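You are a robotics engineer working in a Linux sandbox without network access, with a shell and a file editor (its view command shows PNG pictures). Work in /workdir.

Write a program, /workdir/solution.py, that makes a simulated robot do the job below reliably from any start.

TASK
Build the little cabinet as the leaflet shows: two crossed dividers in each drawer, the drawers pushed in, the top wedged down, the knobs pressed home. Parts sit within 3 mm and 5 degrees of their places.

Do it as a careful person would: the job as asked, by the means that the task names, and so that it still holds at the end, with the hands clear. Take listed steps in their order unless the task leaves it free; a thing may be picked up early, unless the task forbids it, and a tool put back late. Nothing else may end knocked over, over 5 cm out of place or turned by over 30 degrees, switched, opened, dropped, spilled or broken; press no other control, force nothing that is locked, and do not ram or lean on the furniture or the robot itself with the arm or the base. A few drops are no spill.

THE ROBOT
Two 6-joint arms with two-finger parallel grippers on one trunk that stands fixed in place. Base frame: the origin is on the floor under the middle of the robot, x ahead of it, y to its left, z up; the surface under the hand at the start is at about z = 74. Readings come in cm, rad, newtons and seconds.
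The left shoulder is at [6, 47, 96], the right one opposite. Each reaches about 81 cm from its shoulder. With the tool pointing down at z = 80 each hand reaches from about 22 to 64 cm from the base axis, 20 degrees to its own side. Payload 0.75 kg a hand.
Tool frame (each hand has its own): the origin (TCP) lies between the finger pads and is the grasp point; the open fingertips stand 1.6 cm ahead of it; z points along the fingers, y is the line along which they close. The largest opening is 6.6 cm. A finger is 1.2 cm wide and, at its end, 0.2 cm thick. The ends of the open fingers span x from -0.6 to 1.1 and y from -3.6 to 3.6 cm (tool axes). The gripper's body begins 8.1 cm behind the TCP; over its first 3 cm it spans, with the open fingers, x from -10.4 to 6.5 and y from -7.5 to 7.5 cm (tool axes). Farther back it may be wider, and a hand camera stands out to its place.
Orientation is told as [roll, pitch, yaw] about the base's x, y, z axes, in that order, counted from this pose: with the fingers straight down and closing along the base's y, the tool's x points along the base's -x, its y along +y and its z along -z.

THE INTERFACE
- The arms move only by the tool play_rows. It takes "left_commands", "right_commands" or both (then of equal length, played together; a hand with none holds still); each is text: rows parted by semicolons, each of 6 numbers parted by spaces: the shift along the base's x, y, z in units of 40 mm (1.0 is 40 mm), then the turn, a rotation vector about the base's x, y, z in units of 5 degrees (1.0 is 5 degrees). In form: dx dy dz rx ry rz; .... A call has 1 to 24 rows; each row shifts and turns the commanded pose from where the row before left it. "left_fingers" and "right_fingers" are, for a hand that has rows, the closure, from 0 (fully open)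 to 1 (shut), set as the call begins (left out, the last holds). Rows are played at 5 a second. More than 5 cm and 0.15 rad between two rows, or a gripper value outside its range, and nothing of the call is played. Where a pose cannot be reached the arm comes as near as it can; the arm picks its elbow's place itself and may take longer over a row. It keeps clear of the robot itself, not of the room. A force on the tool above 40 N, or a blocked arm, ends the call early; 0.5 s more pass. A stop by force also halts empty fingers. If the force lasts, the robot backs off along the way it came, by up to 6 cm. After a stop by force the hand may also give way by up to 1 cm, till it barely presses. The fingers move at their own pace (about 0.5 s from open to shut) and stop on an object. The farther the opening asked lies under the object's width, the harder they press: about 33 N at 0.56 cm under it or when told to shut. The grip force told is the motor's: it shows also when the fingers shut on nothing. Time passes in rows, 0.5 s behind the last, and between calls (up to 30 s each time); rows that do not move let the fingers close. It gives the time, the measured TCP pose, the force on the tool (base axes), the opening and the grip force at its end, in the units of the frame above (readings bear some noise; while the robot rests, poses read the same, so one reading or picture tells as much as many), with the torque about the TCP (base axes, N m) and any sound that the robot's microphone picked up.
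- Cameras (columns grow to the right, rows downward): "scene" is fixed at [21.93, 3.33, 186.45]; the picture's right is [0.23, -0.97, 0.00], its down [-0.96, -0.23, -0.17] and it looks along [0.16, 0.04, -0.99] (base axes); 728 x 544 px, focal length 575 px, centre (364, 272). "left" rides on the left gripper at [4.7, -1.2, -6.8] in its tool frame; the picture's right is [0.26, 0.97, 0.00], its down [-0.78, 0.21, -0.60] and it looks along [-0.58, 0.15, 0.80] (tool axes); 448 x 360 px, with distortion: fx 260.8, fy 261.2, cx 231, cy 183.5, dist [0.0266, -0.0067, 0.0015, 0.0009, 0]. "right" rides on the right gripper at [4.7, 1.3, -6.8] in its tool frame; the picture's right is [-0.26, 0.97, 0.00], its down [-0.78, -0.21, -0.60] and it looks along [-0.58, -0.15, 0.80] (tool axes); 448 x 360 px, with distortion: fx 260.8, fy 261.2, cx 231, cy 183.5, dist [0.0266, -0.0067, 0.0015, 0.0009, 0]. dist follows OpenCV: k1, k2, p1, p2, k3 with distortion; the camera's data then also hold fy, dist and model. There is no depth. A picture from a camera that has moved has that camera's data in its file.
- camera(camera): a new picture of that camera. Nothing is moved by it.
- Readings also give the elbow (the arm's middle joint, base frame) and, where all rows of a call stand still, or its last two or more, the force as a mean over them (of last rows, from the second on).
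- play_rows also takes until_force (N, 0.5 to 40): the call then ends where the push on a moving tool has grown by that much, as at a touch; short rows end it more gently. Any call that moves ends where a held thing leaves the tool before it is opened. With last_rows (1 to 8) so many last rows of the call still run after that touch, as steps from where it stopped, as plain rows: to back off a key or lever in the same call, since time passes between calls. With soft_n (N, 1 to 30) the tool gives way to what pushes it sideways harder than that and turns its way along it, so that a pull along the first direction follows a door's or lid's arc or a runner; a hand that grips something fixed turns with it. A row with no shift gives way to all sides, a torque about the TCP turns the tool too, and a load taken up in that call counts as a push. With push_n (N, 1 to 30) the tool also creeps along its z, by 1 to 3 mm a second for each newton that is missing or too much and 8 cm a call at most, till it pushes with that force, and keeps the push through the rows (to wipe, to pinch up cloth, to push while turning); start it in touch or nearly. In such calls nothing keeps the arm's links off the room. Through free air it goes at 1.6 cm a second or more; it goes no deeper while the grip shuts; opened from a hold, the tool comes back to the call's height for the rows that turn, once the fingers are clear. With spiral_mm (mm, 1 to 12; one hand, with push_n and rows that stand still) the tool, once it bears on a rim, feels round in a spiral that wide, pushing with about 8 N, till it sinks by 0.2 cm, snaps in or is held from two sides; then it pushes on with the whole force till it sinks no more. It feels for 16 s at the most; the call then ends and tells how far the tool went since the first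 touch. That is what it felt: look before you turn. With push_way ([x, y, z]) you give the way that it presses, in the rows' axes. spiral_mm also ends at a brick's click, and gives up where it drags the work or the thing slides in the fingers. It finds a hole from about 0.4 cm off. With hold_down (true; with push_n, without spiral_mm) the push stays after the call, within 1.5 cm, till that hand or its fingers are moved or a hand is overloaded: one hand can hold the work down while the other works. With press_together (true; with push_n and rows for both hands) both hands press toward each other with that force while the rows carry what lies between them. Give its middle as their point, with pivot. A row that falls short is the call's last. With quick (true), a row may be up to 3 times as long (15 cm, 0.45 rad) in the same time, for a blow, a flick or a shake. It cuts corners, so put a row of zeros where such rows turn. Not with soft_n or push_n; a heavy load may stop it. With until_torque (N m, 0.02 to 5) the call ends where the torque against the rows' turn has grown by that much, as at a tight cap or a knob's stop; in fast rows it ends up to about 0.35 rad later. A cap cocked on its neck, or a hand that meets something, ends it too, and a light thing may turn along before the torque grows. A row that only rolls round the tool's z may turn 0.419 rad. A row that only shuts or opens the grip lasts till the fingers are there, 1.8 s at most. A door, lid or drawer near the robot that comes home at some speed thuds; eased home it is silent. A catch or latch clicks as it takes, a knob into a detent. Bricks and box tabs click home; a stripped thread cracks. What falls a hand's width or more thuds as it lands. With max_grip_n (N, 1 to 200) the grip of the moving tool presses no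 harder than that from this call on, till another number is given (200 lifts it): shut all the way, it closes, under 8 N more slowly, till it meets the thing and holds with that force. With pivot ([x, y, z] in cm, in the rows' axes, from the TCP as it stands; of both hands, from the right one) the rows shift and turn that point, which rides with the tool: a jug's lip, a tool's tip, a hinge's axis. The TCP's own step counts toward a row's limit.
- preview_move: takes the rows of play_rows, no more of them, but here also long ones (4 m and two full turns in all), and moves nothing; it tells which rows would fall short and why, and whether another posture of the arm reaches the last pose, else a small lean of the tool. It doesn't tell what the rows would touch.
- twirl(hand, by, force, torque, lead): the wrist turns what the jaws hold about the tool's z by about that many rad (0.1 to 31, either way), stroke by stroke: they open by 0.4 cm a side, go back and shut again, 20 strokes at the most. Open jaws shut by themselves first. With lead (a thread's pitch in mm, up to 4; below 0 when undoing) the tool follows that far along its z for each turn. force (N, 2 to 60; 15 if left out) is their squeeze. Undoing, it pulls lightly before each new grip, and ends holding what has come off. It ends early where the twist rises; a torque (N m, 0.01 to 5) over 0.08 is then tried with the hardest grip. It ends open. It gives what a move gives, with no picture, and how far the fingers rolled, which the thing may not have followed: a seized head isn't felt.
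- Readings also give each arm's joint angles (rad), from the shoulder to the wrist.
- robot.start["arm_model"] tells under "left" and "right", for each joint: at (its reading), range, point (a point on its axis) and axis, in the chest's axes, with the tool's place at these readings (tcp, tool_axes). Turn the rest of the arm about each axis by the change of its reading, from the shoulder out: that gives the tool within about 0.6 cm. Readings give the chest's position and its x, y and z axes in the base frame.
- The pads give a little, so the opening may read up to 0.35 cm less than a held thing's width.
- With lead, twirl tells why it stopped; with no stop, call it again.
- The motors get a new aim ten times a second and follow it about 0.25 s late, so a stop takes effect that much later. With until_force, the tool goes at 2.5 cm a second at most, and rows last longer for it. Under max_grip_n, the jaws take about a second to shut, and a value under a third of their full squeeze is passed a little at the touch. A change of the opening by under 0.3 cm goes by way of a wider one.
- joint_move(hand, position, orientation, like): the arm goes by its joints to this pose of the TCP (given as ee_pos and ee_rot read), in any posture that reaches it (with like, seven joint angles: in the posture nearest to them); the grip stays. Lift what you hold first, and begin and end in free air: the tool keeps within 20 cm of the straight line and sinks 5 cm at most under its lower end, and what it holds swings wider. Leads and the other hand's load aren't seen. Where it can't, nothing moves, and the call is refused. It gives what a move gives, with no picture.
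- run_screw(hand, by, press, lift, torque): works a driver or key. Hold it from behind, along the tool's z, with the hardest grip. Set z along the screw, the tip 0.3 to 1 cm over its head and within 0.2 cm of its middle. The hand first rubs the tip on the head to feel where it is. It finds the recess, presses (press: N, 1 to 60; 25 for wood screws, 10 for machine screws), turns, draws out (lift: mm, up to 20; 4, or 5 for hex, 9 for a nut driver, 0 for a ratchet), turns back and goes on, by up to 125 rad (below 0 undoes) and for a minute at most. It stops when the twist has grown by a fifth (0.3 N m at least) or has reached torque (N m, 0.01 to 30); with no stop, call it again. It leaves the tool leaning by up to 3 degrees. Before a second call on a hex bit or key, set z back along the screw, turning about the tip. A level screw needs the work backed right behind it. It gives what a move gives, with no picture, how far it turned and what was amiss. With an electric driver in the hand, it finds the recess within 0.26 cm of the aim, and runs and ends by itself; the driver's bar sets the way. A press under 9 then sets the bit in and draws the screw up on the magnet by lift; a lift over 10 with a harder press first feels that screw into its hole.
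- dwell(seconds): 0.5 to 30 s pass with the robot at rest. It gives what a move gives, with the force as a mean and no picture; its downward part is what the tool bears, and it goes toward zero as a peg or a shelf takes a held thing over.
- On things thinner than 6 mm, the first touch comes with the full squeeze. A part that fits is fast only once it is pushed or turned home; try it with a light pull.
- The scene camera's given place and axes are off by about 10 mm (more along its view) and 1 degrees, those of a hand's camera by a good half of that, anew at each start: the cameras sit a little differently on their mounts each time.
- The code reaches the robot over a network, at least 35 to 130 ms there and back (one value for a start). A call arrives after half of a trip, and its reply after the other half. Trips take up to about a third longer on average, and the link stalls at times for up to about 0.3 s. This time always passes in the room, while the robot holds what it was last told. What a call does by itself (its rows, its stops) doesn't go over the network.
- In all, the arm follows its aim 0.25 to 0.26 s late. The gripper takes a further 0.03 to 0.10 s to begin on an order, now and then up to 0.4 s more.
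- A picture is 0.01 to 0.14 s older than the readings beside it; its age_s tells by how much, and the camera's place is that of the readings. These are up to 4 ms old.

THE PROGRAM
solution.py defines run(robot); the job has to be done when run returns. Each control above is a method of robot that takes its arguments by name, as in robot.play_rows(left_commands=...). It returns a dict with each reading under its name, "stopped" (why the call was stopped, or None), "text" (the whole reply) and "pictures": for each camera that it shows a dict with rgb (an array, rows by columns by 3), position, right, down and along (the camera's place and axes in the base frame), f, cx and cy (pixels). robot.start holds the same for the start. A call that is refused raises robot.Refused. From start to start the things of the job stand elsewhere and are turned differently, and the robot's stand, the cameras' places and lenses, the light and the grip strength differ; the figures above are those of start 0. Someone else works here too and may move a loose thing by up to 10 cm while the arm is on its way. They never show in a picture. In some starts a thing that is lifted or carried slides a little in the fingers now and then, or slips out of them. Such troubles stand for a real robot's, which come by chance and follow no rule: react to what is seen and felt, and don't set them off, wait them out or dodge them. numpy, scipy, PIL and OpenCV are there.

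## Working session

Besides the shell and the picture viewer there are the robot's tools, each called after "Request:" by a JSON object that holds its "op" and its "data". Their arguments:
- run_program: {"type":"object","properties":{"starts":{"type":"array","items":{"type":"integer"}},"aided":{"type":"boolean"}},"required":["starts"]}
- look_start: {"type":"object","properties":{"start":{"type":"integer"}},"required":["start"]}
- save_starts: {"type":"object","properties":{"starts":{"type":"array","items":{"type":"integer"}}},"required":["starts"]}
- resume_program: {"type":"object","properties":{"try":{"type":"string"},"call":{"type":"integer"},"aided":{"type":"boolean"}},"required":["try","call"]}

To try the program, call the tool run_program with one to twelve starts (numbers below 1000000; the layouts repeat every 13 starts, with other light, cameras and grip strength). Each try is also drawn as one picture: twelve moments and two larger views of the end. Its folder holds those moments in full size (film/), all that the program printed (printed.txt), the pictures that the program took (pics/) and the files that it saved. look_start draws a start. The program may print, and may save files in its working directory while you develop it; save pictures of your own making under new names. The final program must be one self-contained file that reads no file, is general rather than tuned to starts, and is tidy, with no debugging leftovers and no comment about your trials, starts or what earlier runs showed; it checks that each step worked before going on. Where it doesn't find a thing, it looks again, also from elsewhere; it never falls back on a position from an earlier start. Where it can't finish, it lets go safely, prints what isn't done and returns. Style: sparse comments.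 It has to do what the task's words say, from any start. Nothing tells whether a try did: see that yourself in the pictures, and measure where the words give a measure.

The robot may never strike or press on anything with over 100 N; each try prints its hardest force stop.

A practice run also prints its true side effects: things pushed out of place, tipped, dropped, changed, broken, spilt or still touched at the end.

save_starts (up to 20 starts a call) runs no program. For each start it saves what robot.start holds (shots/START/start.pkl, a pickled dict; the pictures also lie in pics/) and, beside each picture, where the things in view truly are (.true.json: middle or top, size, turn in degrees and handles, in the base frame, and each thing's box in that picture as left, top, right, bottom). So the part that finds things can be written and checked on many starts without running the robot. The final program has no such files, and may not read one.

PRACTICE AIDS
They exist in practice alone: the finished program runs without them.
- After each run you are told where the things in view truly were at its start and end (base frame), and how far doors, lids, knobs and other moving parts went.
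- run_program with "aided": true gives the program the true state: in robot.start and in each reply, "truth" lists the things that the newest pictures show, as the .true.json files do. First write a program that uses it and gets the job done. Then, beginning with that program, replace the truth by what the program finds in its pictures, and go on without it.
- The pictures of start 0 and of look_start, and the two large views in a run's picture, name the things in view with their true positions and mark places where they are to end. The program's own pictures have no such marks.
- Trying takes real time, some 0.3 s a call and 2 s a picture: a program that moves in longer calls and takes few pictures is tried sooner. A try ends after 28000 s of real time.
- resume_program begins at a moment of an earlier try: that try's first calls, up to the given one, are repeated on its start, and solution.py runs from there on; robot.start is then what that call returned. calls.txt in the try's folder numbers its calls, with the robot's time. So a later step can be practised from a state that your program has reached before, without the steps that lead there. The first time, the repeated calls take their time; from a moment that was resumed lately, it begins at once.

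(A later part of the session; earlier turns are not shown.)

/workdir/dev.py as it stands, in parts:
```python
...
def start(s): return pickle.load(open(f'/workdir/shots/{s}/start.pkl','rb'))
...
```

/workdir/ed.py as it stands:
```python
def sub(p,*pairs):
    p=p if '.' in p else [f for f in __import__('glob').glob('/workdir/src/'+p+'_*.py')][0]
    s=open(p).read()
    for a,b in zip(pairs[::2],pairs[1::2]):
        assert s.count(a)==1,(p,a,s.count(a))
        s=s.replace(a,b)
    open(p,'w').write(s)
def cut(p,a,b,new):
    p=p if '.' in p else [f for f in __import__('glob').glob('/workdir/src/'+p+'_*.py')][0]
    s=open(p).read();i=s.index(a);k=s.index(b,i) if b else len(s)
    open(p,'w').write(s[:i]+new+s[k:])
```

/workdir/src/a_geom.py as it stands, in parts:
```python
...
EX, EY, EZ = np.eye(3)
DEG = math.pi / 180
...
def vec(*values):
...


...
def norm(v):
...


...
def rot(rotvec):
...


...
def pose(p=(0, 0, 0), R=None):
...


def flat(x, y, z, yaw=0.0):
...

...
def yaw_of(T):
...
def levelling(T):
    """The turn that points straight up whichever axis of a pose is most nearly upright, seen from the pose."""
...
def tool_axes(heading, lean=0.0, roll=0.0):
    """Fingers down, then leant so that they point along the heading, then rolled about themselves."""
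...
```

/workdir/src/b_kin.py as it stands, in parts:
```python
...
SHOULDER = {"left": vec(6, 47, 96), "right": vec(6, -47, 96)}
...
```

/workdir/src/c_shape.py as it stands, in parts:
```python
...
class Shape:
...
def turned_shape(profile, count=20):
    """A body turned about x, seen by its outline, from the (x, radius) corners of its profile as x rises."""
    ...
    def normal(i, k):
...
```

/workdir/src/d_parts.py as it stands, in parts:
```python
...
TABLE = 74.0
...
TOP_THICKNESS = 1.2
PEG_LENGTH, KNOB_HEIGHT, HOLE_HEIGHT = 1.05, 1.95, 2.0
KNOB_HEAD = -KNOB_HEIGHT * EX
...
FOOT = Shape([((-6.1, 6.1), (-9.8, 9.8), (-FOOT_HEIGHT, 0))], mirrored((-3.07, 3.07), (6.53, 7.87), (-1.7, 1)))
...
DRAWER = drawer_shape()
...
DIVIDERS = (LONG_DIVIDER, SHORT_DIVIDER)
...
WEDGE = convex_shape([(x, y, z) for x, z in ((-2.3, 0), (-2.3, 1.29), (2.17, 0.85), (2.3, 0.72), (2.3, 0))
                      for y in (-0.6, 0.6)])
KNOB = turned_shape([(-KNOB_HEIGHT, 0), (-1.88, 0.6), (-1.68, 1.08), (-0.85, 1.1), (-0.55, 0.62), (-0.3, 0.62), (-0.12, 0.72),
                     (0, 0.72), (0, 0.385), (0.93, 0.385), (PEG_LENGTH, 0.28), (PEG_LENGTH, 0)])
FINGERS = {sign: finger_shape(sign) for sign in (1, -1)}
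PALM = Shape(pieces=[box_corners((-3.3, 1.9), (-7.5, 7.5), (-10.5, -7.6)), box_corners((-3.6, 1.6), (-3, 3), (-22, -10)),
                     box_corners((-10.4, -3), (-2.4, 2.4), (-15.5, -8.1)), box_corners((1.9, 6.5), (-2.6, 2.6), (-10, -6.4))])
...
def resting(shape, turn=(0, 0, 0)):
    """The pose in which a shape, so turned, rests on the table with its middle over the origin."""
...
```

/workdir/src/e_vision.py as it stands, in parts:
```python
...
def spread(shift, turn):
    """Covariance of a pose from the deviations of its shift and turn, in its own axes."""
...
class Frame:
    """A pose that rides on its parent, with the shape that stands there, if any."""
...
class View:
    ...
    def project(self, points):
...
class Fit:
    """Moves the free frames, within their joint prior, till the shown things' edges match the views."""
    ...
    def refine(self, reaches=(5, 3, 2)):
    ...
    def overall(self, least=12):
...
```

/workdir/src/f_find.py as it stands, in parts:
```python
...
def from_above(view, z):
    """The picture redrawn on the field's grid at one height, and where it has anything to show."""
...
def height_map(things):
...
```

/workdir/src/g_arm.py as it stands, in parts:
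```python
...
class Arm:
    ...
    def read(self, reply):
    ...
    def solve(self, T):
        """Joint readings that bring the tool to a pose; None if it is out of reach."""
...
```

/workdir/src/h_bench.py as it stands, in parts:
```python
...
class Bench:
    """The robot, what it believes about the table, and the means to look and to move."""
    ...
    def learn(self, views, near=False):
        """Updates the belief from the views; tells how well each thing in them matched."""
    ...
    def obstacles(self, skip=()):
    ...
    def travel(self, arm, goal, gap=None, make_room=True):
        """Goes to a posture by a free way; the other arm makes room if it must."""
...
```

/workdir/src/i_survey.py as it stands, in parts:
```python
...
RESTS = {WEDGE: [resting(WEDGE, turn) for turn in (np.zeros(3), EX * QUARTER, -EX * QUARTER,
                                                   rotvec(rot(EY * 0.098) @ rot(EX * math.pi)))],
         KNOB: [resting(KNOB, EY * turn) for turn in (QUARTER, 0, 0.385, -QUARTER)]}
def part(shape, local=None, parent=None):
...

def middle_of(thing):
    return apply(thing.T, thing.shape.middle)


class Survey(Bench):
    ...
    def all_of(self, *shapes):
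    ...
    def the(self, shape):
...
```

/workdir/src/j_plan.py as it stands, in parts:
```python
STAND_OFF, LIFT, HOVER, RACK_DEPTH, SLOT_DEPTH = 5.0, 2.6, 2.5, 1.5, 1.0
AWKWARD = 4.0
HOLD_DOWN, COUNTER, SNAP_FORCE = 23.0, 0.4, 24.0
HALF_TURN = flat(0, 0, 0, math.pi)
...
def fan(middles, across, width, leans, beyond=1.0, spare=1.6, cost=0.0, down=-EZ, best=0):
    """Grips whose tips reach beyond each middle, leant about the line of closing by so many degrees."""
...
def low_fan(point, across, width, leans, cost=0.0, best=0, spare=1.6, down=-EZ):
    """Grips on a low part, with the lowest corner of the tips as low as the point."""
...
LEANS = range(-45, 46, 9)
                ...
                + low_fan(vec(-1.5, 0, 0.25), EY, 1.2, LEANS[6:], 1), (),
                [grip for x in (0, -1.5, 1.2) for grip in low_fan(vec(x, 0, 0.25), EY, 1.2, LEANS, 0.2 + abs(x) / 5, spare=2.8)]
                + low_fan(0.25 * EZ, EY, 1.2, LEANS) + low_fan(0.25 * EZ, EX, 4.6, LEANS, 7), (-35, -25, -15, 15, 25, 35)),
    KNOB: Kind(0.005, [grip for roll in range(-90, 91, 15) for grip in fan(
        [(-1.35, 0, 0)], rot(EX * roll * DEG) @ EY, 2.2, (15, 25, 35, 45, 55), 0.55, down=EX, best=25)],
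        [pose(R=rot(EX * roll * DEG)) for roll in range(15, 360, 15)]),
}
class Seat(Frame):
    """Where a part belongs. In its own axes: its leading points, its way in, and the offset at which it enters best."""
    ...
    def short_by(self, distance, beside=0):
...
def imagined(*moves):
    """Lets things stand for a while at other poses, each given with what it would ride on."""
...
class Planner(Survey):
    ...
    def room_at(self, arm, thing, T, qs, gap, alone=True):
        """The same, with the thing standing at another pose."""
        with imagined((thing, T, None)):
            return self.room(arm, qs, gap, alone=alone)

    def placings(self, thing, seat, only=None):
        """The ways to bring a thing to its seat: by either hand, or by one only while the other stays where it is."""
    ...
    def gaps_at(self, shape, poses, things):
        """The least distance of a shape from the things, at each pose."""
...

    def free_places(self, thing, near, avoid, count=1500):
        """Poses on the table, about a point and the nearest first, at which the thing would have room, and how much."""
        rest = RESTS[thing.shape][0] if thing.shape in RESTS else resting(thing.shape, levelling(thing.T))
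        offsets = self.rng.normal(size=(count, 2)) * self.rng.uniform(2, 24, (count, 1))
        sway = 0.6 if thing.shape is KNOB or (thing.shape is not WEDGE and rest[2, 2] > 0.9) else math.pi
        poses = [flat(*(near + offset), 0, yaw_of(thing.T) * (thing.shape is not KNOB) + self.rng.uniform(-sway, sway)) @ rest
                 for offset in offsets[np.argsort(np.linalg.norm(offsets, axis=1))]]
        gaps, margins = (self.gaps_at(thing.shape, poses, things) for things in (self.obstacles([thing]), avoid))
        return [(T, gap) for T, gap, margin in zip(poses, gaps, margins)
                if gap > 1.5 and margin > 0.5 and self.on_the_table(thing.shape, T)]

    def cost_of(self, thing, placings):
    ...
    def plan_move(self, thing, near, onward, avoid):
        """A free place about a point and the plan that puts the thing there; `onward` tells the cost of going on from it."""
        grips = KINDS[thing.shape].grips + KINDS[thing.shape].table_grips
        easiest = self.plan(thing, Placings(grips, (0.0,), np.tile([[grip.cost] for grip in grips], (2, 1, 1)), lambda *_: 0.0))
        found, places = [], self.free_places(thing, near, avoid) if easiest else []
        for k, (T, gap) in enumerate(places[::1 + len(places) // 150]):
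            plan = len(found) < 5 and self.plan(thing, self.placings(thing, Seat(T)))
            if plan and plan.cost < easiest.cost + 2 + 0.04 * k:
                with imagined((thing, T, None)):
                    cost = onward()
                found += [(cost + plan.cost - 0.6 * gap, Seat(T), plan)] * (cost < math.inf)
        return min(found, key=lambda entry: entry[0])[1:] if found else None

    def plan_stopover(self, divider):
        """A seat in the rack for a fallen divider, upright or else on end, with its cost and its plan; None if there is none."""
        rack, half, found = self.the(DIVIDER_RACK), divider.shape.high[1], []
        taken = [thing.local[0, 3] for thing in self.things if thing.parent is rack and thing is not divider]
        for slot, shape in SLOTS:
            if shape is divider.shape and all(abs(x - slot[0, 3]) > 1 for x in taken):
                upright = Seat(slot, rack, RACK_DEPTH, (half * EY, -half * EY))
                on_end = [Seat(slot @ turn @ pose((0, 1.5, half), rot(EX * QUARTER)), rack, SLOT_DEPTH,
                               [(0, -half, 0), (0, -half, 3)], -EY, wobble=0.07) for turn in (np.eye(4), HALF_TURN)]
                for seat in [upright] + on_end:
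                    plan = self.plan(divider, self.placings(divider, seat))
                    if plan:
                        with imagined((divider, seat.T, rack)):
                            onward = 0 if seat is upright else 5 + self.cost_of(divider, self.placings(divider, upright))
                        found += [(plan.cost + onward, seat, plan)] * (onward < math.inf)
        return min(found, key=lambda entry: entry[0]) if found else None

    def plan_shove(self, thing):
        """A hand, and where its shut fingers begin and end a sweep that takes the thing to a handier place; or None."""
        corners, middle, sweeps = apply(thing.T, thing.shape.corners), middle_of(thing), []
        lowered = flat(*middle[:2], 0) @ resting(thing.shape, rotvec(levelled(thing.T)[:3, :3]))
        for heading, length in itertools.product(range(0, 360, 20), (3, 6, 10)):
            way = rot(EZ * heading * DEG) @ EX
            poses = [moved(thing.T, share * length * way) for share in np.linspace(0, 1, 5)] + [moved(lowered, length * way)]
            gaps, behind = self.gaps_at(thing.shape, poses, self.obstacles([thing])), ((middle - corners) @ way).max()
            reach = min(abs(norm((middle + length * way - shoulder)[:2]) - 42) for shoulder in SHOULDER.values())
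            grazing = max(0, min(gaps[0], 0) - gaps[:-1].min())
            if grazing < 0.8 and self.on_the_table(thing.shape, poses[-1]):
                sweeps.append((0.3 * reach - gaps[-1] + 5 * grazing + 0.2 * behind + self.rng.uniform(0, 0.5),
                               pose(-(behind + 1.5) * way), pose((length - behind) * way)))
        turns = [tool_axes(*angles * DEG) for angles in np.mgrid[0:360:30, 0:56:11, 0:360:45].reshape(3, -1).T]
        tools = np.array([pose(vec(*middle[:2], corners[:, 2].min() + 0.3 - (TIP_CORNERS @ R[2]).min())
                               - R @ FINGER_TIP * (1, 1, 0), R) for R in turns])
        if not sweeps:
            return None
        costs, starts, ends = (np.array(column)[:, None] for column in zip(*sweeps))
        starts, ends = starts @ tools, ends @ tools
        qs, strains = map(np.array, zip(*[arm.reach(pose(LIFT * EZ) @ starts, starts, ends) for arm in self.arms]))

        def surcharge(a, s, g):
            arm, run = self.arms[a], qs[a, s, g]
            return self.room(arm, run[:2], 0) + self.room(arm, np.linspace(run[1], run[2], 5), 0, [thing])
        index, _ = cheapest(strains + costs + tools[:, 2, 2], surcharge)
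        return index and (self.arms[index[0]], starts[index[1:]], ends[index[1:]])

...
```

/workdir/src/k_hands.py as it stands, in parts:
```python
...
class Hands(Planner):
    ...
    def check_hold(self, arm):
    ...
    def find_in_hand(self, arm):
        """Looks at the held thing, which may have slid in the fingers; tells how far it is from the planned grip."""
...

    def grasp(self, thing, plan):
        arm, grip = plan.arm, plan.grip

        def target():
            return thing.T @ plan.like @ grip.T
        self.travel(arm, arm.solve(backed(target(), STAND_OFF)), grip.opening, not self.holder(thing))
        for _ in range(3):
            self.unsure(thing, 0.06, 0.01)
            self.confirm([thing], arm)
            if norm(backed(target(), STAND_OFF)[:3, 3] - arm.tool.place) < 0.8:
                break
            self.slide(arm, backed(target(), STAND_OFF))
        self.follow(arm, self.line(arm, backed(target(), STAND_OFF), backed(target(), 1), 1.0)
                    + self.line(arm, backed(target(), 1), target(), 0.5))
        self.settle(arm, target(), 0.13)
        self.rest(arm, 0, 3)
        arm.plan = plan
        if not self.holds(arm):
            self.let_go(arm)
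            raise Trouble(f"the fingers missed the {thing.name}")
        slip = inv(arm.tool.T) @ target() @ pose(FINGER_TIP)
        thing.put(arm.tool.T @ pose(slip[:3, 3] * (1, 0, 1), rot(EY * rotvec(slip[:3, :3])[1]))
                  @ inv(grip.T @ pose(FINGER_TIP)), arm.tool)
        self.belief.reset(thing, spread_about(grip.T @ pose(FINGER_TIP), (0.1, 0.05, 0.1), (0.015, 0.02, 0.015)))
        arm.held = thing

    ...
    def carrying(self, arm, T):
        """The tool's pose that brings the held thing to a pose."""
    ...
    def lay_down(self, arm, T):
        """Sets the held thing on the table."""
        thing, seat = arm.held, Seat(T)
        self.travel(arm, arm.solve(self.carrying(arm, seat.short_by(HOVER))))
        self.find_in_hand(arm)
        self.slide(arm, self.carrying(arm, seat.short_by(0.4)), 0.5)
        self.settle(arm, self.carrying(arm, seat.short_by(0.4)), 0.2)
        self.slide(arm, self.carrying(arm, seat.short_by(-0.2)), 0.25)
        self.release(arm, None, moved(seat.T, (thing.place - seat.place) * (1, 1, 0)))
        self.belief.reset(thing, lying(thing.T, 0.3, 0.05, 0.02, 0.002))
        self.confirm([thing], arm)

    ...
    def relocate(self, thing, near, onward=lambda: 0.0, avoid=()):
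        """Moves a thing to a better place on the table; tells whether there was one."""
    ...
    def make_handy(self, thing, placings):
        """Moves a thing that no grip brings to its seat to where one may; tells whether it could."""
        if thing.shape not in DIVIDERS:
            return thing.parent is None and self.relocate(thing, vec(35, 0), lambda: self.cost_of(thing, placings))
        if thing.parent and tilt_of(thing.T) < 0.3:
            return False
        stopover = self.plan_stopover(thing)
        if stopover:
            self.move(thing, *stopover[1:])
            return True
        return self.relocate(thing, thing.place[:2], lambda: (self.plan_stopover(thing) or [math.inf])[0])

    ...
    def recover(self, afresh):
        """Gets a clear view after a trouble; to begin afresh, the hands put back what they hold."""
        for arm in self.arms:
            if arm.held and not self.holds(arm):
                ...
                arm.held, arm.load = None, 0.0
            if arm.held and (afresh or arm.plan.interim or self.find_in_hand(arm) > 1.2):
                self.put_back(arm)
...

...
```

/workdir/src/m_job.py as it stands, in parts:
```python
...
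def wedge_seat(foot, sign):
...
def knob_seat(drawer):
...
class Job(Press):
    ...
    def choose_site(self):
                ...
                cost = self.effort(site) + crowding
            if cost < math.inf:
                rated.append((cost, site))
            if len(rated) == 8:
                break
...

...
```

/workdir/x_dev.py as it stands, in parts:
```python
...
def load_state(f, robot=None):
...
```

View /workdir/v/a.png

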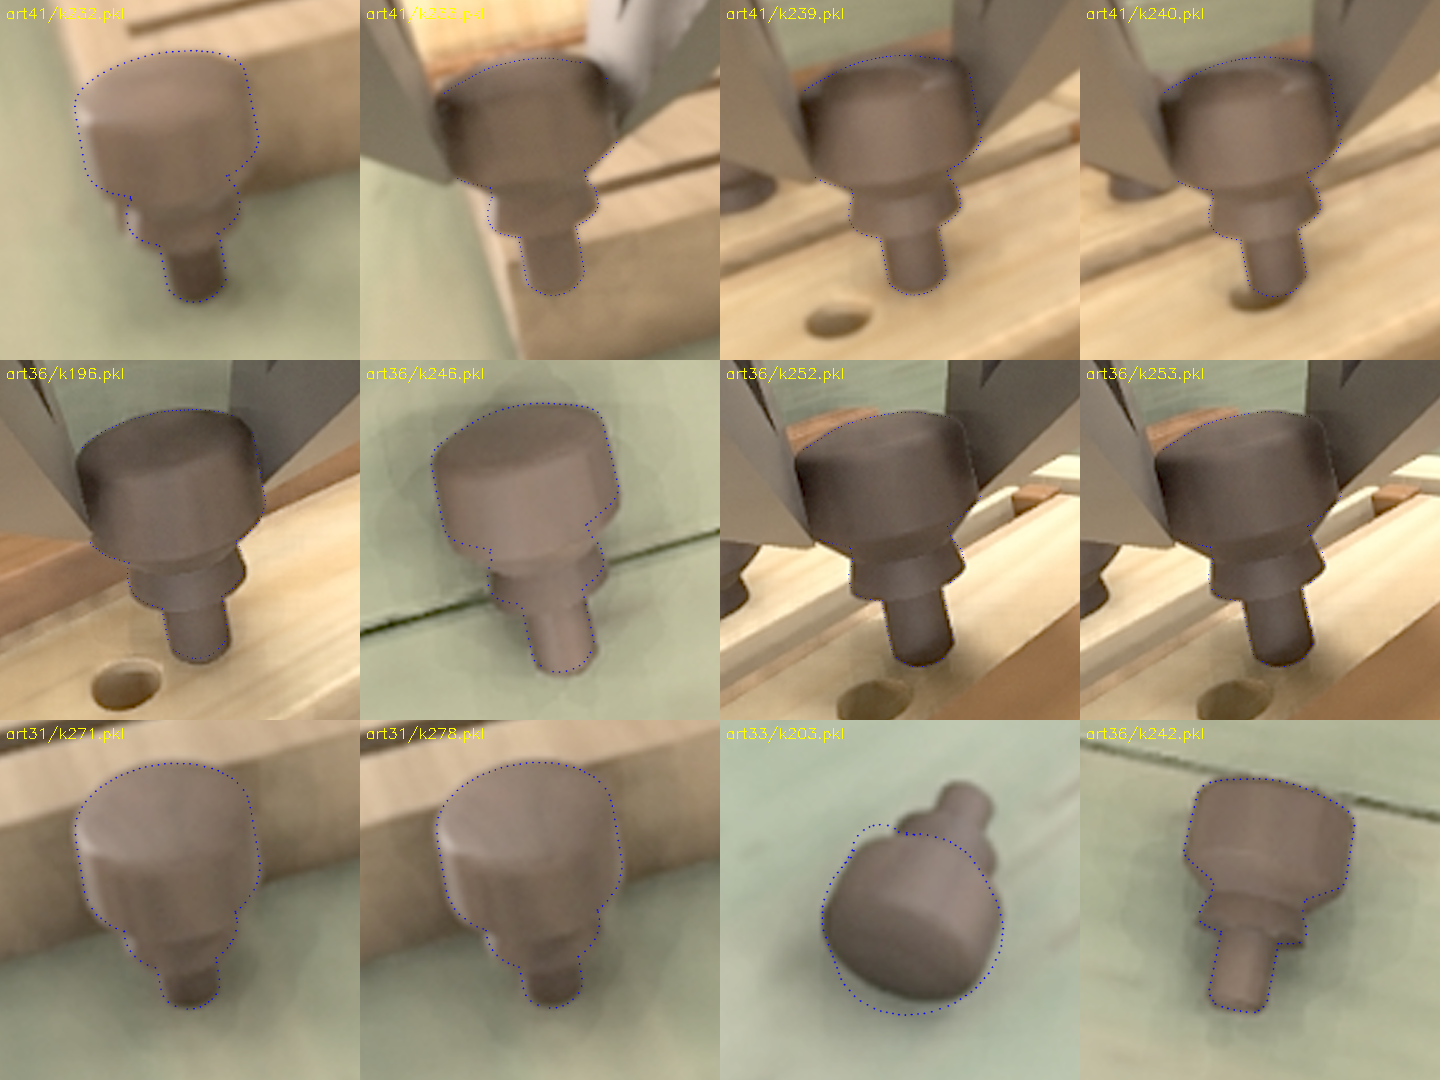

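```bash
cd /workdir; cat > t60.py <<'E'
exec(open('/workdir/dev.py').read())
V=[]
for a in ['41/k239','41/k233','36/k196','36/k252','36/k246','31/k271','36/k242','30/k250','30/k222','37/k228','37/k213','31/k253','30/k213','36/k189','37/k191','41/k216']:
    m=load_state(f'runs/042_start{a}.pkl'); Bench.learn(m,m.views); v=m.views[-1]
    ks=[t for t in m.things if t.shape is KNOB and (t.parent is None or t.parent.shape is PALM)]
    k=min(ks,key=lambda k:norm(v.project(middle_of(k))-v.centre))
    V.append([v,k.T,[t for t in m.things if t is not k and norm(middle_of(t)-middle_of(k))<t.shape.radius+3]])
def prof(p):
    return [(-KNOB_HEIGHT,0),(p[0],p[1]),(p[2],p[3]),(p[4],1.1),(p[5],p[6]),(p[7],p[8]),(p[9],p[10]),(0,p[10]),(0,p[11]),(p[12],p[11]),(p[14],p[13]),(p[14],0)]
p=np.array([-1.88,0.6,-1.68,1.08,-0.85,-0.55,0.62,-0.3,0.62,-0.12,0.72,0.385,0.93,0.28,1.05])
def ev(p,keep=False):
    try: S=turned_shape(prof(p))
    except Exception: return -1
    out=[]
    for e in V:
        v,T,th=e; k=Frame(T,None,S); f=Fit([v],[k],th+[k],[k],spread(0.05,0.04),2).refine((2,2)); out.append(f.overall())
        if keep: e[1]=k.T
    if keep: print(np.round(out,2),np.mean(out).round(3),flush=True)
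    return np.mean(out)
best=ev(p,True); best=ev(p,True); t0=time.time()
for step in (0.05,0.04,0.03,0.02,0.015):
    for i in range(len(p)):
        for s in (step,-step):
            q=p.copy();q[i]+=s*(0.5 if i in (3,11,14) else 1);r=ev(q)
            if r>best+0.0015: best,p=r,q;break
    best=ev(p,True);print(p.round(3).tolist(),time.time()-t0)
    if time.time()-t0>200: break
E
OMP_NUM_THREADS=1 python t60.py
```

```text
[0.6  0.55 0.65 0.72 0.61 0.57 0.61 0.6  0.81 0.7  0.9  0.63 0.62 0.86 0.86 0.9 ] 0.699
[0.6  0.56 0.65 0.72 0.61 0.56 0.62 0.57 0.87 0.71 0.91 0.66 0.63 0.87 0.87 0.89] 0.706
[0.73 0.64 0.76 0.78 0.74 0.67 0.71 0.73 0.96 0.8  0.94 0.73 0.77 0.92 0.94 0.89] 0.796
[-1.93, 0.65, -1.73, 1.08, -0.8, -0.5, 0.67, -0.35, 0.62, -0.12, 0.72, 0.385, 0.93, 0.28, 1.05] 3.42668080329895
[0.76 0.69 0.85 0.86 0.84 0.73 0.81 0.82 0.97 0.85 0.94 0.78 0.92 0.96 0.97 0.87] 0.85
[-1.97, 0.61, -1.77, 1.08, -0.84, -0.46, 0.71, -0.39, 0.62, -0.12, 0.72, 0.385, 0.89, 0.28, 1.03] 7.298260927200317
[0.77 0.68 0.89 0.92 0.84 0.73 0.84 0.86 0.98 0.89 0.95 0.8  0.91 0.96 0.96 0.88] 0.866
[-1.94, 0.64, -1.77, 1.08, -0.84, -0.46, 0.71, -0.39, 0.62, -0.09, 0.72, 0.4, 0.89, 0.28, 1.015] 11.026693105697632
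[0.78 0.65 0.92 0.93 0.87 0.73 0.88 0.88 0.97 0.91 0.95 0.82 0.95 0.95 0.96 0.89] 0.879
[-1.96, 0.64, -1.77, 1.08, -0.84, -0.46, 0.71, -0.39, 0.62, -0.09, 0.72, 0.4, 0.89, 0.28, 1.015] 15.132524728775024
[0.79 0.68 0.91 0.93 0.88 0.73 0.88 0.9  0.98 0.9  0.96 0.85 0.96 0.96 0.96 0.89] 0.885
[-1.975, 0.64, -1.77, 1.08, -0.84, -0.46, 0.71, -0.39, 0.635, -0.09, 0.72, 0.4, 0.89, 0.28, 1.015] 18.814972639083862
```

```bash
cd /workdir; sed -i 's/^p=np.array.*/p=np.array([-1.96, 0.64, -1.77, 1.08, -0.84, -0.46, 0.71, -0.39, 0.635, -0.09, 0.72, 0.4, 0.89, 0.28, 1.0]);KNOB_HEIGHT=2.0/; s/for step in .*:/for step in (0.06,0.04,0.03,0.03,0.02,0.02,0.01):/' t60.py; OMP_NUM_THREADS=1 python t60.py | tail -2; cat src/l_press.py
```

```text
[0.8  0.71 0.93 0.93 0.89 0.73 0.9  0.91 0.97 0.91 0.96 0.85 0.97 0.97 0.98 0.9 ] 0.894
[-1.96, 0.72, -1.78, 1.08, -0.86, -0.46, 0.71, -0.43, 0.635, -0.12, 0.72, 0.4, 0.89, 0.28, 1.0] 18.557164430618286
class Press(Hands):
    """Presses the knobs home while the other hand holds the cabinet down."""

    @contextlib.contextmanager
    def held_down(self, arm, way):
        """Keeps the cabinet from sliding or tipping; gives the arm's commanded posture for a push along the way."""
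        top, other = self.the(TOP), self.other(arm)
        ahead = other.joints(moved(other.tool.T, (0.5 if other.held else 2) * way))
        pressing = other.command(ahead, 0, min(SNAP_FORCE, other.strength(ahead, way)) * way)

        def answer(push):
            return -HOLD_DOWN * EZ - COUNTER * push * way

        def crowding(q):
            """The robot also stops two hands whose commanded poses would meet."""
            gaps = 0
            for own, others in ((q, ahead), (arm.command(q, 0, answer(SNAP_FORCE)), pressing)):
                with other.imagined(others):
                    gaps += least_gap(*arm.cloud([own], 0), other.body, False)[0]
            return 2 * FAR - gaps + self.rng.uniform(0, 0.5)
        points = [vec(-3.7, y * np.sign(SHOULDER[arm.side][1]), TOP_THICKNESS) for y in (1, 3.5)]
        plan = self.plan_push(top, Seat(top.local, top.parent), points, [arm], 1.15 * answer(SNAP_FORCE), crowding)
        if plan is None:
            raise Trouble("no hand can hold the cabinet down")
        self.face(top, -EZ, plan, False)
        self.touch(top, -EZ, plan)
        q = arm.q
        try:
            self.play({arm: [arm.command(q, 0, share * answer(0)) for share in (0.2, 0.4, 0.6, 0.8, 1, 1)]})
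            yield lambda push: arm.command(q, 0, answer(push))
        finally:
            self.withdraw(arm, -EZ)

    def bear(self, arm, thing, way, bracing):
        """Presses ever harder, as far as the arm can, till the thing snaps home."""
        start, aside, snaps, other = arm.tool.T, np.zeros(3), self.snaps, self.other(arm)

        def strayed():
            return apply(arm.tool.T, FINGER_TIP) - apply(start, FINGER_TIP)

        def in_line():
            return arm.joints(moved(start, way * np.clip(strayed() @ way, 0, 0.6)))
        try:
            for force in np.linspace(5, min(SNAP_FORCE, 1.05 * arm.strength(arm.q, way)), 8):
                aside -= 4 * (strayed() - way * (strayed() @ way))
                self.play({arm: [arm.command(in_line(), 0, force * way + aside)] * 2, other: [bracing(force)] * 2})
                if self.snaps > snaps or norm(strayed()) > 1.1:
                    break
            self.play({arm: [arm.command(arm.q, 0)] * 3, other: [bracing(0)] * 3})
            if arm.held:
                self.follow(arm, [in_line()] * 2, force=2 * way)
        finally:
            self.unsure(self.the(FOOT), 0.1, 0.01)
            if self.snaps > snaps:
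                self.fast.add(thing)

    def lean(self, arm, seat, beside):
        """Lays the knob's peg lightly against the drawer; tells where the joints' readings then put the fingertips."""
        self.dip(arm, seat, beside, 0.3)
        self.follow(arm, [arm.joints(self.carrying(arm, seat.short_by(seat.depth - 0.3, beside)))] * 4, force=4 * seat.way)
        return arm.read_tip()

    def work_in(self, arm, seat, eyes, short):
        """A peg sinks too little into its hole for that to be seen, so its depth is felt from the drawer's front."""
        if not seat.tight:
            return super().work_in(arm, seat, eyes, short)
        self.slide(arm, self.carrying(arm, seat.short_by(seat.depth + 0.6, 0.9 * EY)), 0.5)
        self.seated(seat.parent, seat.parent.seat)
        front = self.lean(arm, seat, 0.9 * EY)
        self.review(arm, seat, eyes)
        self.slide(arm, moved(arm.tool.T, -0.5 * seat.way), 0.5)
        seat.drifts.clear()

        def enters(beside):
            sunk = (self.lean(arm, seat, beside) - front) @ seat.way > 0.13
            if not sunk:
                self.review(arm, seat, eyes)
            return sunk
        self.peck(arm, seat, enters)
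        # A peg that has gone in must not be pulled at, whatever ends the pressing.
        with contextlib.suppress(Trouble), self.held_down(self.other(arm), seat.way) as bracing:
            self.bear(arm, arm.held, seat.way, bracing)
        if (arm.read_tip() - front) @ seat.way < 0.3:
            raise Trouble("the knob does not enter")

    def plan_press(self, knob, seat):
        return self.plan_push(knob, seat, [KNOB_HEAD], self.arms, SNAP_FORCE * seat.way)

    def press(self, knob, seat):
        """Presses a knob home with the shut fingers."""
        if any(arm.adrift for arm in self.arms):
            self.recover(False)
        plan = self.plan_press(knob, seat)
        if plan is None:
            raise Trouble("no hand reaches the knob to press it")
        arm = plan.arm
        self.face(knob, seat.own_way, plan)
        with self.held_down(self.other(arm), seat.way) as bracing:
            self.touch(knob, seat.own_way, plan)
            try:
                self.bear(arm, knob, seat.way, bracing)
            finally:
                self.withdraw(arm, seat.way)
        if knob not in self.fast:
            raise Trouble("the knob does not snap home")
        self.seated(knob, seat)
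        self.confirm([knob], arm)
```

```bash
cd /workdir; cat > e7.py <<'E'
from ed import *
sub('d', 'PEG_LENGTH, KNOB_HEIGHT, HOLE_HEIGHT = 1.05, 1.95, 2.0', 'PEG_LENGTH, KNOB_HEIGHT, HOLE_HEIGHT = 1.0, 2.0, 2.0')
cut('d', 'KNOB = turned_shape(', 'FINGERS = ', '''KNOB = turned_shape([(-KNOB_HEIGHT, 0), (-1.96, 0.7), (-1.78, 1.08), (-0.85, 1.1), (-0.46, 0.71), (-0.42, 0.635),
                     (-0.11, 0.72), (0, 0.72), (0, 0.4), (0.89, 0.4), (PEG_LENGTH, 0.28), (PEG_LENGTH, 0)])
''')
sub('i', '''def middle_of(thing):''', '''def toppled(thing):
    return thing.T[2, :3] @ RESTS[thing.shape][0][2, :3] < 0.9


def middle_of(thing):''')
sub('j', '''                + low_fan(0.25 * EZ, EY, 1.2, LEANS) + low_fan(0.25 * EZ, EX, 4.6, LEANS, 7), (-35, -25, -15, 15, 25, 35)),''',
'''                + low_fan(0.25 * EZ, EY, 1.2, LEANS) + low_fan(0.25 * EZ, EX, 4.6, LEANS, 7)
                + low_fan(0.55 * EZ, EX, 4.6, (-45, 45), 7, down=EZ), (-35, -25, -15, 15, 25, 35)),''',
'''        [pose(R=rot(EX * roll * DEG)) for roll in range(15, 360, 15)]),''',
'''        [pose(R=rot(EX * roll * DEG)) for roll in range(15, 360, 15)],
        fan([(-1.35, 0, 0)], EY, 2.2, range(65, 136, 14), 0.5, down=EX, best=90)),''')
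cut('j', '    def free_places(self', '        gaps, margins =', '''    def free_places(self, thing, near, avoid, count=1500):
        """Poses on the table, about a point and the nearest first, at which the thing would have room, and how much."""
        small = thing.shape in RESTS
        rests = RESTS[thing.shape][:1 + toppled(thing)] if small else [resting(thing.shape, levelling(thing.T))]
        offsets = self.rng.normal(size=(count, 2)) * self.rng.uniform(2, 24, (count, 1))
        sway = math.pi if small or rests[0][2, 2] < 0.9 else 0.6
        poses = [flat(*(near + offset), 0, yaw_of(thing.T) + self.rng.uniform(-sway, sway)) @ self.rng.choice(rests)
                 for offset in offsets[np.argsort(np.linalg.norm(offsets, axis=1))]]
''')
cut('j', '        found, places = [], self.free_places', '                with imagined((thing, T, None)):\n                    cost = onward()', '''        found, places = [], self.free_places(thing, near, avoid) if easiest else []
        stride = 1 + len(places) // 150
        for k, (T, gap) in enumerate(place for first in range(4) for place in places[first:][::stride]):
            if len(found) == 5 or (found and k > 150):
                break
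            plan = self.plan(thing, self.placings(thing, Seat(T)))
            if plan and plan.cost < easiest.cost + 2 + 0.04 * k:
''')
cut('k', '''        if thing.shape not in DIVIDERS:
            return thing.parent is None and self.relocate''', '        if thing.parent and tilt_of', '''        if thing.shape not in DIVIDERS:
            return thing.parent is None and (self.relocate(thing, HANDY, lambda: self.cost_of(thing, placings))
                                             or thing.shape in RESTS and self.relocate(thing, HANDY, lambda: 5 * toppled(thing)))
''')
sub('j', 'AWKWARD = 4.0\n', 'AWKWARD, HANDY = 4.0, vec(35, 0)\n')
sub('k', '''        self.travel(arm, arm.solve(self.carrying(arm, seat.short_by(HOVER))))
        self.find_in_hand(arm)
''', '''        self.travel(arm, arm.solve(self.carrying(arm, seat.short_by(HOVER))))
        self.lies_well(arm)
''', '''            if arm.held and (afresh or arm.plan.interim or self.find_in_hand(arm) > 1.2):''',
'''            if arm.held and (afresh or arm.plan.interim or not self.lies_well(arm)):''',
'''    def grasp(self, thing, plan):''', '''    def lies_well(self, arm):
        """Whether the held thing is seen in the hand, about as planned."""
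        try:
            return self.find_in_hand(arm) < 1.2
        except Trouble:
            self.check_hold(arm)
            return False

    def grasp(self, thing, plan):''')
E
python e7.py; grep -n "def levelling" -A8 src/a_geom.py; cat > t61.py <<'E'
exec(open('/workdir/dev.py').read())
def trial(m,th,seat,tag):
    for it in range(4):
        t=time.process_time(); P=m.placings(th,seat); p=m.plan(th,P)
        if p: print(tag,it,'plan %.1f'%p.cost,p.arm.side); return
        mv=m.plan_move(th,HANDY,lambda:m.cost_of(th,P),()); w=1
        if not mv and th.shape in RESTS: mv=m.plan_move(th,HANDY,lambda:5*toppled(th),()); w=2
        print(tag,it,'move',w,mv and (mv[0].place.round(1),mv[0].T[2,:3].round(1),round(mv[1].cost,1)),'%.0fs'%(time.process_time()-t),end=' | ')
        if not mv: print('shove',bool(m.plan_shove(th))); return
        th.local=mv[0].T
m=load_state('runs/042_start31/cp_0587_top.pkl'); m.spots=[s for s in m.spots if s.shape is KNOB][:0]
F=m.the(FOOT);rng=np.random.default_rng(int(sys.argv[1]))
if sys.argv[1]=='0':
  for k in range(3):
    th=part(WEDGE,flat(63.22,-4.3,0,0)@RESTS[WEDGE][0]); m.things.append(th); trial(m,th,wedge_seat(F,1),'far'); m.things.remove(th)
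for shape,r in ((WEDGE,3),(WEDGE,1),(KNOB,1),(KNOB,2),(KNOB,3)):
  for k in range(3):
    while 1:
        T=flat(rng.uniform(24,70),rng.uniform(-50,10),0,rng.uniform(0,6.3))@RESTS[shape][r]
        if m.gaps_at(shape,[T],m.obstacles())[0]>0.5: break
    th=part(shape,T); m.things.append(th)
    trial(m,th,wedge_seat(F,1) if shape is WEDGE else knob_seat(m.all_of(DRAWER)[k]),f'{th.name}{r} {th.place[:2].round()} {yaw_of(T)/DEG:.0f}'); m.things.remove(th)
E
export OMP_NUM_THREADS=1 OPENBLAS_NUM_THREADS=1; (timeout 280 python -u t61.py 0 > o0.txt &); timeout 280 python -u t61.py 1; sleep 5; cat o0.txt
```

```text
76:def levelling(T):
77-    """The turn that points straight up whichever axis of a pose is most nearly upright, seen from the pose."""
78-    axis = np.abs(T[2, :3]).argmax()
79-    return math.pi / 2 * np.array([[EY, -EY], [-EX, EX], [2 * EX, 0 * EX]])[axis, int(T[2, axis] > 0)]
80-
81-
82-def levelled(T):
83-    """The pose turned as little as makes one of its axes upright."""
84-    up = T[:3, :3] @ rot(levelling(T))[2]
wedge3 [ 68. -31.] 153 0 move 2 None 4s | shove True
wedge3 [ 62. -25.] -162 0 move 2 None 5s | shove True
far 0 move 2 None 0s | shove False
far 0 move 2 None 0s | shove False
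far 0 move 2 None 0s | shove FalseTraceback (most recent call last):
  File "/workdir/t61.py", line 22, in <module>
    trial(m,th,wedge_seat(F,1) if shape is WEDGE else knob_seat(m.all_of(DRAWER)[k]),f'{th.name}{r} {th.place[:2].round()} {yaw_of(T)/DEG:.0f}'); m.things.remove(th)
    ~~~~~^^^^^^^^^^^^^^^^^^^^^^^^^^^^^^^^^^^^^^^^^^^^^^^^^^^^^^^^^^^^^^^^^^^^^^^^^^^^^^^^^^^^^^^^^^^^^^^^^^^^^^^^^^^^^^^^^^^^^^^^^^^^^^^^^^^^^^^
  File "/workdir/t61.py", line 7, in trial
    if not mv and th.shape in RESTS: mv=m.plan_move(th,HANDY,lambda:5*toppled(th),()); w=2
                                        ~~~~~~~~~~~^^^^^^^^^^^^^^^^^^^^^^^^^^^^^^^^^^
  File "/workdir/src/j_plan.py", line 255, in plan_move
    found += [(cost + plan.cost - 0.6 * gap, Seat(T), plan)] * (cost < math.inf)
             ~~~~~~~~~~~~~~~~~~~~~~~~~~~~~~~~~~~~~~~~~~~~~~~~^~~~~~~~~~~~~~~~~~~
TypeError: can't multiply sequence by non-int of type 'numpy.bool'
Traceback (most recent call last):
  File "/workdir/t61.py", line 22, in <module>
    trial(m,th,wedge_seat(F,1) if shape is WEDGE else knob_seat(m.all_of(DRAWER)[k]),f'{th.name}{r} {th.place[:2].round()} {yaw_of(T)/DEG:.0f}'); m.things.remove(th)
    ~~~~~^^^^^^^^^^^^^^^^^^^^^^^^^^^^^^^^^^^^^^^^^^^^^^^^^^^^^^^^^^^^^^^^^^^^^^^^^^^^^^^^^^^^^^^^^^^^^^^^^^^^^^^^^^^^^^^^^^^^^^^^^^^^^^^^^^^^^^^
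  File "/workdir/t61.py", line 7, in trial
    if not mv and th.shape in RESTS: mv=m.plan_move(th,HANDY,lambda:5*toppled(th),()); w=2
                                        ~~~~~~~~~~~^^^^^^^^^^^^^^^^^^^^^^^^^^^^^^^^^^
  File "/workdir/src/j_plan.py", line 255, in plan_move
    found += [(cost + plan.cost - 0.6 * gap, Seat(T), plan)] * (cost < math.inf)
             ~~~~~~~~~~~~~~~~~~~~~~~~~~~~~~~~~~~~~~~~~~~~~~~~^~~~~~~~~~~~~~~~~~~
TypeError: can't multiply sequence by non-int of type 'numpy.bool'
```

```bash
cd /workdir; python - <<'E'
from ed import *
sub('j','''                found += [(cost + plan.cost - 0.6 * gap, Seat(T), plan)] * (cost < math.inf)
''','''                if cost < math.inf:
                    found.append((cost + plan.cost - 0.6 * gap, Seat(T), plan))
''','''                        found += [(plan.cost + onward, seat, plan)] * (onward < math.inf)
''','''                        if onward < math.inf:
                            found.append((plan.cost + onward, seat, plan))
''')
E
cat > t62.py <<'E'
exec(open('/workdir/dev.py').read())
m=load_state(sys.argv[1]); v=m.views[0]
im=from_above(v,TABLE)[0].clip(0,255).astype(np.uint8)[...,::-1].copy()
im=cv2.resize(im,None,fx=2.5,fy=2.5)
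for mask,c in ((m.table,(0,0,255)),(height_map(m.fixtures[1:])>75,(255,0,0))):
    cs,_=cv2.findContours(cv2.resize(mask.astype(np.uint8),None,fx=2.5,fy=2.5,interpolation=0),cv2.RETR_LIST,1); cv2.drawContours(im,cs,-1,c,1)
cv2.imwrite('v/a.png',im[::-1,::-1])
E
grep 'S 0' runs/042_start31/log.txt | sed -n '17,20p' | cut -c1-40; python t62.py runs/042_start31/k$(awk '/===== wedge1/{p=1} p' runs/042_start31/log.txt | grep -m1 -o '[0-9]*S ' | tr -d 'S ').pkl; cat src/b_kin.py; python -c "
import pickle;s=pickle.load(open('shots/100/start.pkl','rb'));print([j['range'] for j in s['arm_model']['right']['joints']] if 'joints' in s['arm_model']['right'] else s['arm_model']['right'])"
```

```text
  745 c313   look 97S 0.1s 
  790 c343   look 106S 0.2s 
  828 c376   look 116S 0.2s 
  866 c407   look 125S 0.2s 
UPPER_ARM, UPPER_BEND, FOREARM, HAND_LENGTH = math.hypot(5.955, 30.0), math.atan2(5.955, 30.0), 30.0, 19.98
SHOULDER = {"left": vec(6, 47, 96), "right": vec(6, -47, 96)}
JOINT_LOW = vec(-1.9, -1.6, 0.52, -2.9, 0.16, -3.0)
JOINT_HIGH = vec(1.9, 1.17, 2.9, 2.9, 2.1, 3.0)


def forward(side, q):
    """Tool pose, and the point and axis of each joint."""
    R0 = rot(EZ * q[0])
    R1 = R0 @ rot(EY * (q[1] + UPPER_BEND))
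    R2 = R0 @ rot(EY * (q[1] + q[2]))
    R3 = R2 @ rot(EZ * q[3])
    R4 = R3 @ rot(EY * q[4])
    shoulder = SHOULDER[side]
    elbow = shoulder + R1[:, 2] * UPPER_ARM
    wrist = elbow + R2[:, 2] * FOREARM
    T = pose(wrist + R4[:, 2] * HAND_LENGTH, R4 @ rot(EZ * q[5]))
    return (T, np.array([shoulder, shoulder, elbow, wrist, wrist, wrist]),
            np.array([EZ, R0[:, 1], R0[:, 1], R2[:, 2], R3[:, 1], R4[:, 2]]))


def inverse(side, T):
    """Joint angles, for one pose or for many, with the elbow up and the wrist bent down."""
    x, y, z = np.moveaxis(T[..., :3, 3] - HAND_LENGTH * T[..., :3, 2] - SHOULDER[side], -1, 0)
    bend = np.arccos(np.clip((x * x + y * y + z * z - UPPER_ARM ** 2 - FOREARM ** 2) / (2 * UPPER_ARM * FOREARM), -1, 1))
    q0, q2 = np.arctan2(y, x), bend + UPPER_BEND
    q1 = (np.arctan2(np.hypot(x, y), z) - UPPER_BEND
          - np.arctan2(FOREARM * np.sin(bend), UPPER_ARM + FOREARM * np.cos(bend)))
    c0, s0, c, s = np.cos(q0), np.sin(q0), np.cos(q1 + q2), np.sin(q1 + q2)
    M = np.stack([c0 * c, s0 * c, -s, -s0, c0, 0 * c, c0 * s, s0 * s, c], -1).reshape(*q0.shape, 3, 3) @ T[..., :3, :3]
    return np.stack([q0, q1, q2, np.arctan2(M[..., 1, 2], M[..., 0, 2]), np.arccos(np.clip(M[..., 2, 2], -1, 1)),
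                     np.arctan2(M[..., 2, 1], -M[..., 2, 0])], -1)


def strain(qs):
    """How near a run of postures, or each of many runs, comes to the joints' limits; infinite if it passes them."""
    margins = np.minimum(qs - JOINT_LOW, JOINT_HIGH - qs)
    possible = (margins.min((-2, -1)) > 0) & (np.ptp(qs, axis=-2).max(-1) < 1.5)
    return np.where(possible, np.exp(-np.abs(margins) / 0.12).sum(-1).max(-1), math.inf)


def jacobian(side, q):
    """Rows: shift of the TCP, then turn of the tool."""
    T, points, axes = forward(side, q)
    return np.vstack([np.cross(axes, T[:3, 3] - points).T, axes.T])
{'at': [1.0821, 0.46722, 0.0, 0.8978, 0.0007, 1.79961, 1.07652], 'range': [[-3.05433, 3.05433], [-1.81514, 1.22173], [0.0, 0.0], [0.03491, 3.10669], [-3.05433, 3.05433], [-1.8326, 2.19911], [-3.05433, 3.05433]], 'point': [[6.0, -47.0, -4.81], [6.0, -47.0, 0.0], [6.0, -47.0, 0.0], [14.84, -30.37, 24.1], [24.03, -13.09, 28.19], [28.63, -4.44, 30.23], [28.51, -4.65, 19.76]], 'axis': [[0.0, 0.0, 1.0], [-0.8829, 0.4695, 0.0], [0.0, 0.0, 0.0], [-0.8829, 0.4695, 0.0], [0.4596, 0.8643, 0.2043], [-0.883, 0.4694, 0.0008], [-0.0115, -0.02, -0.9997]], 'slides': [False, False, False, False, False, False, False], 'tcp': [28.41, -4.84, 10.26], 'tool_axes': [[-0.9999, -0.0047, 0.0108], [-0.005, 0.9998, -0.02], [-0.0107, -0.02, -0.9997]]}
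```

View /workdir/v/a.png

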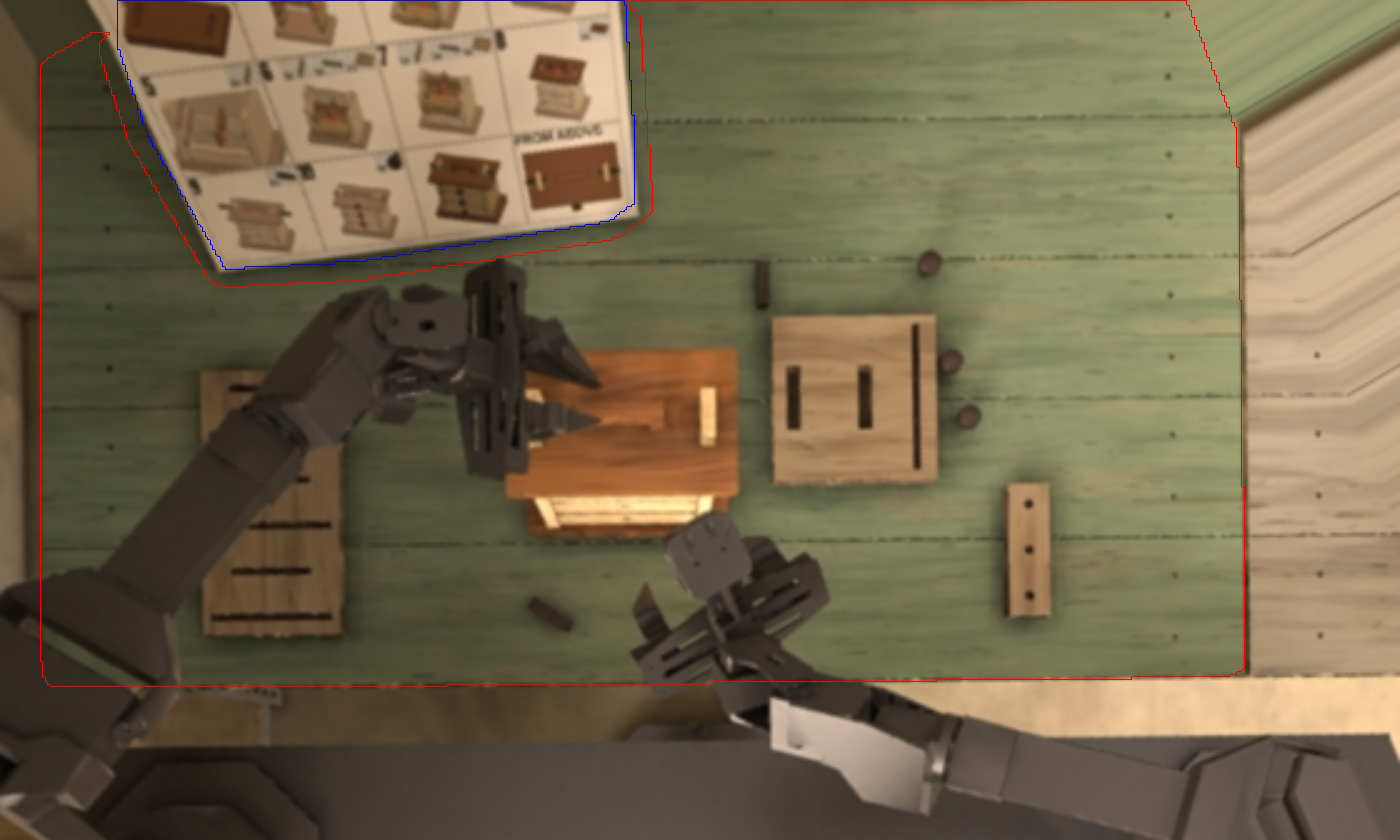

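```bash
cd /workdir; python - <<'E'
from ed import *
sub('j','''[grip for x in (0, -1.5, 1.2) for grip in low_fan(vec(x, 0, 0.25), EY, 1.2, LEANS, 0.2 + abs(x) / 5, spare=2.8)]''',
'''[grip for x in (0, -1.9, 1.7)
                 for grip in low_fan(vec(x, 0, 0.25), EY, 1.2, range(-45, 46, 5), 0.2 + abs(x) / 4, spare=2.8)]''',
'''        turns = [tool_axes(*angles * DEG) for angles in np.mgrid[0:360:30, 0:56:11, 0:360:45].reshape(3, -1).T]
''','''        headings = [math.atan2(*(middle - shoulder)[1::-1]) for shoulder in SHOULDER.values()]
        turns = [tool_axes(self.rng.normal(heading, 0.7), *self.rng.uniform(0, (0.9, 2 * math.pi))) for heading in headings * 400]
''')
E
grep -n "def tool_axes" -A5 src/a_geom.py; export OMP_NUM_THREADS=1 OPENBLAS_NUM_THREADS=1; (timeout 280 python -u t61.py 0 > o0.txt &); timeout 280 python -u t61.py 1; sleep 5; cat o0.txt
```

```text
122:def tool_axes(heading, lean=0.0, roll=0.0):
123-    """Fingers down, then leant so that they point along the heading, then rolled about themselves."""
124-    return rot(EZ * heading) @ rot(-EY * lean) @ TOOL_DOWN @ rot(EZ * roll)
wedge3 [ 68. -31.] 153 0 move 2 None 6s | shove True
wedge3 [ 62. -25.] -162 0 move 2 None 6s | shove True
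wedge3 [25. -5.] -166 0 move 2 (array([31.6,  8.1, 74.6]), array([0., 1., 0.]), 17.3) 6s | wedge3 [25. -5.] -166 1 move 2 (array([ 33.6, -10.5,  74.6]), array([0., 1., 0.]), 11.0) 31s | wedge3 [25. -5.] -166 2 move 2 (array([33.3,  2.9, 74.6]), array([0., 1., 0.]), 10.6) 54s | wedge3 [25. -5.] -166 3 move 2 (array([28.6,  2. , 74.6]), array([0., 1., 0.]), 10.6) 28s | wedge1 [ 44. -42.] 146 0 move 2 (array([33. , -5.6, 74.6]), array([0., 1., 0.]), 10.6) 20s | wedge1 [ 44. -42.] 146 1 move 2 (array([28.1,  4. , 74.6]), array([0., 1., 0.]), 10.6) 38s | wedge1 [ 44. -42.] 146 2 move 2 (array([33.6, -4.5, 74.6]), array([0., 1., 0.]), 10.7) 36s | wedge1 [ 44. -42.] 146 3 move 2 (array([30.2, -5.5, 74.6]), array([0., 1., 0.]), 10.6) 30s | wedge1 [ 37. -20.] -6 0 move 2 None 1s | shove True
wedge1 [68. -7.] -165 0 move 2 None 0s | shove False
knob1 [ 37. -40.] -10 0 plan 4.1 right
knob1 [ 47. -43.] -135 0 plan 3.6 right
knob1 [ 25. -18.] 166 0 plan 4.0 right
knob2 [ 27. -12.] -52 0 move 1 (array([33.7, -1.3, 75.1]), array([0., 0., 1.]), 0.6) 9s | knob2 [ 27. -12.] -52 1 plan 2.6 left
knob2 [ 52. -35.] -57 0 plan 2.9 right
far 0 move 1 (array([32.1, -1.3, 74. ]), array([0., 0., 1.]), 11.5) 1s | far 1 plan 2.1 left
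far 0 move 1 (array([34.4, -4.1, 74. ]), array([0., 0., 1.]), 11.1) 1s | far 1 plan 2.6 left
far 0 move 1 (array([33.5, -2.1, 74. ]), array([0., 0., 1.]), 11.1) 1s | far 1 plan 2.1 left
wedge3 [ 53. -34.] 15 0 move 2 (array([30. , -5.4, 74.6]), array([0., 1., 0.]), 17.0) 4s | wedge3 [ 53. -34.] 15 1 move 2 (array([27. ,  2.7, 74.6]), array([0., 1., 0.]), 10.5) 51s | wedge3 [ 53. -34.] 15 2 move 2 (array([32.7, -4.2, 74.6]), array([0., 1., 0.]), 10.5) 41s | wedge3 [ 53. -34.] 15 3 move 2 (array([27. ,  3.1, 74.6]), array([0., 1., 0.]), 10.5) 45s | wedge3 [25. -1.] -31 0 move 2 None 7s | shove True
wedge3 [67. -1.] 1 0 move 2 None 0s | shove False
wedge1 [ 64. -48.] -97 0 move 2 (array([34.7, -4.6, 74.6]), array([0., 1., 0.]), 11.4) 40s | wedge1 [ 64. -48.] -97 1 move 2 (array([33. , -1.2, 74.6]), array([0., 1., 0.]), 10.5) 45s | 
```

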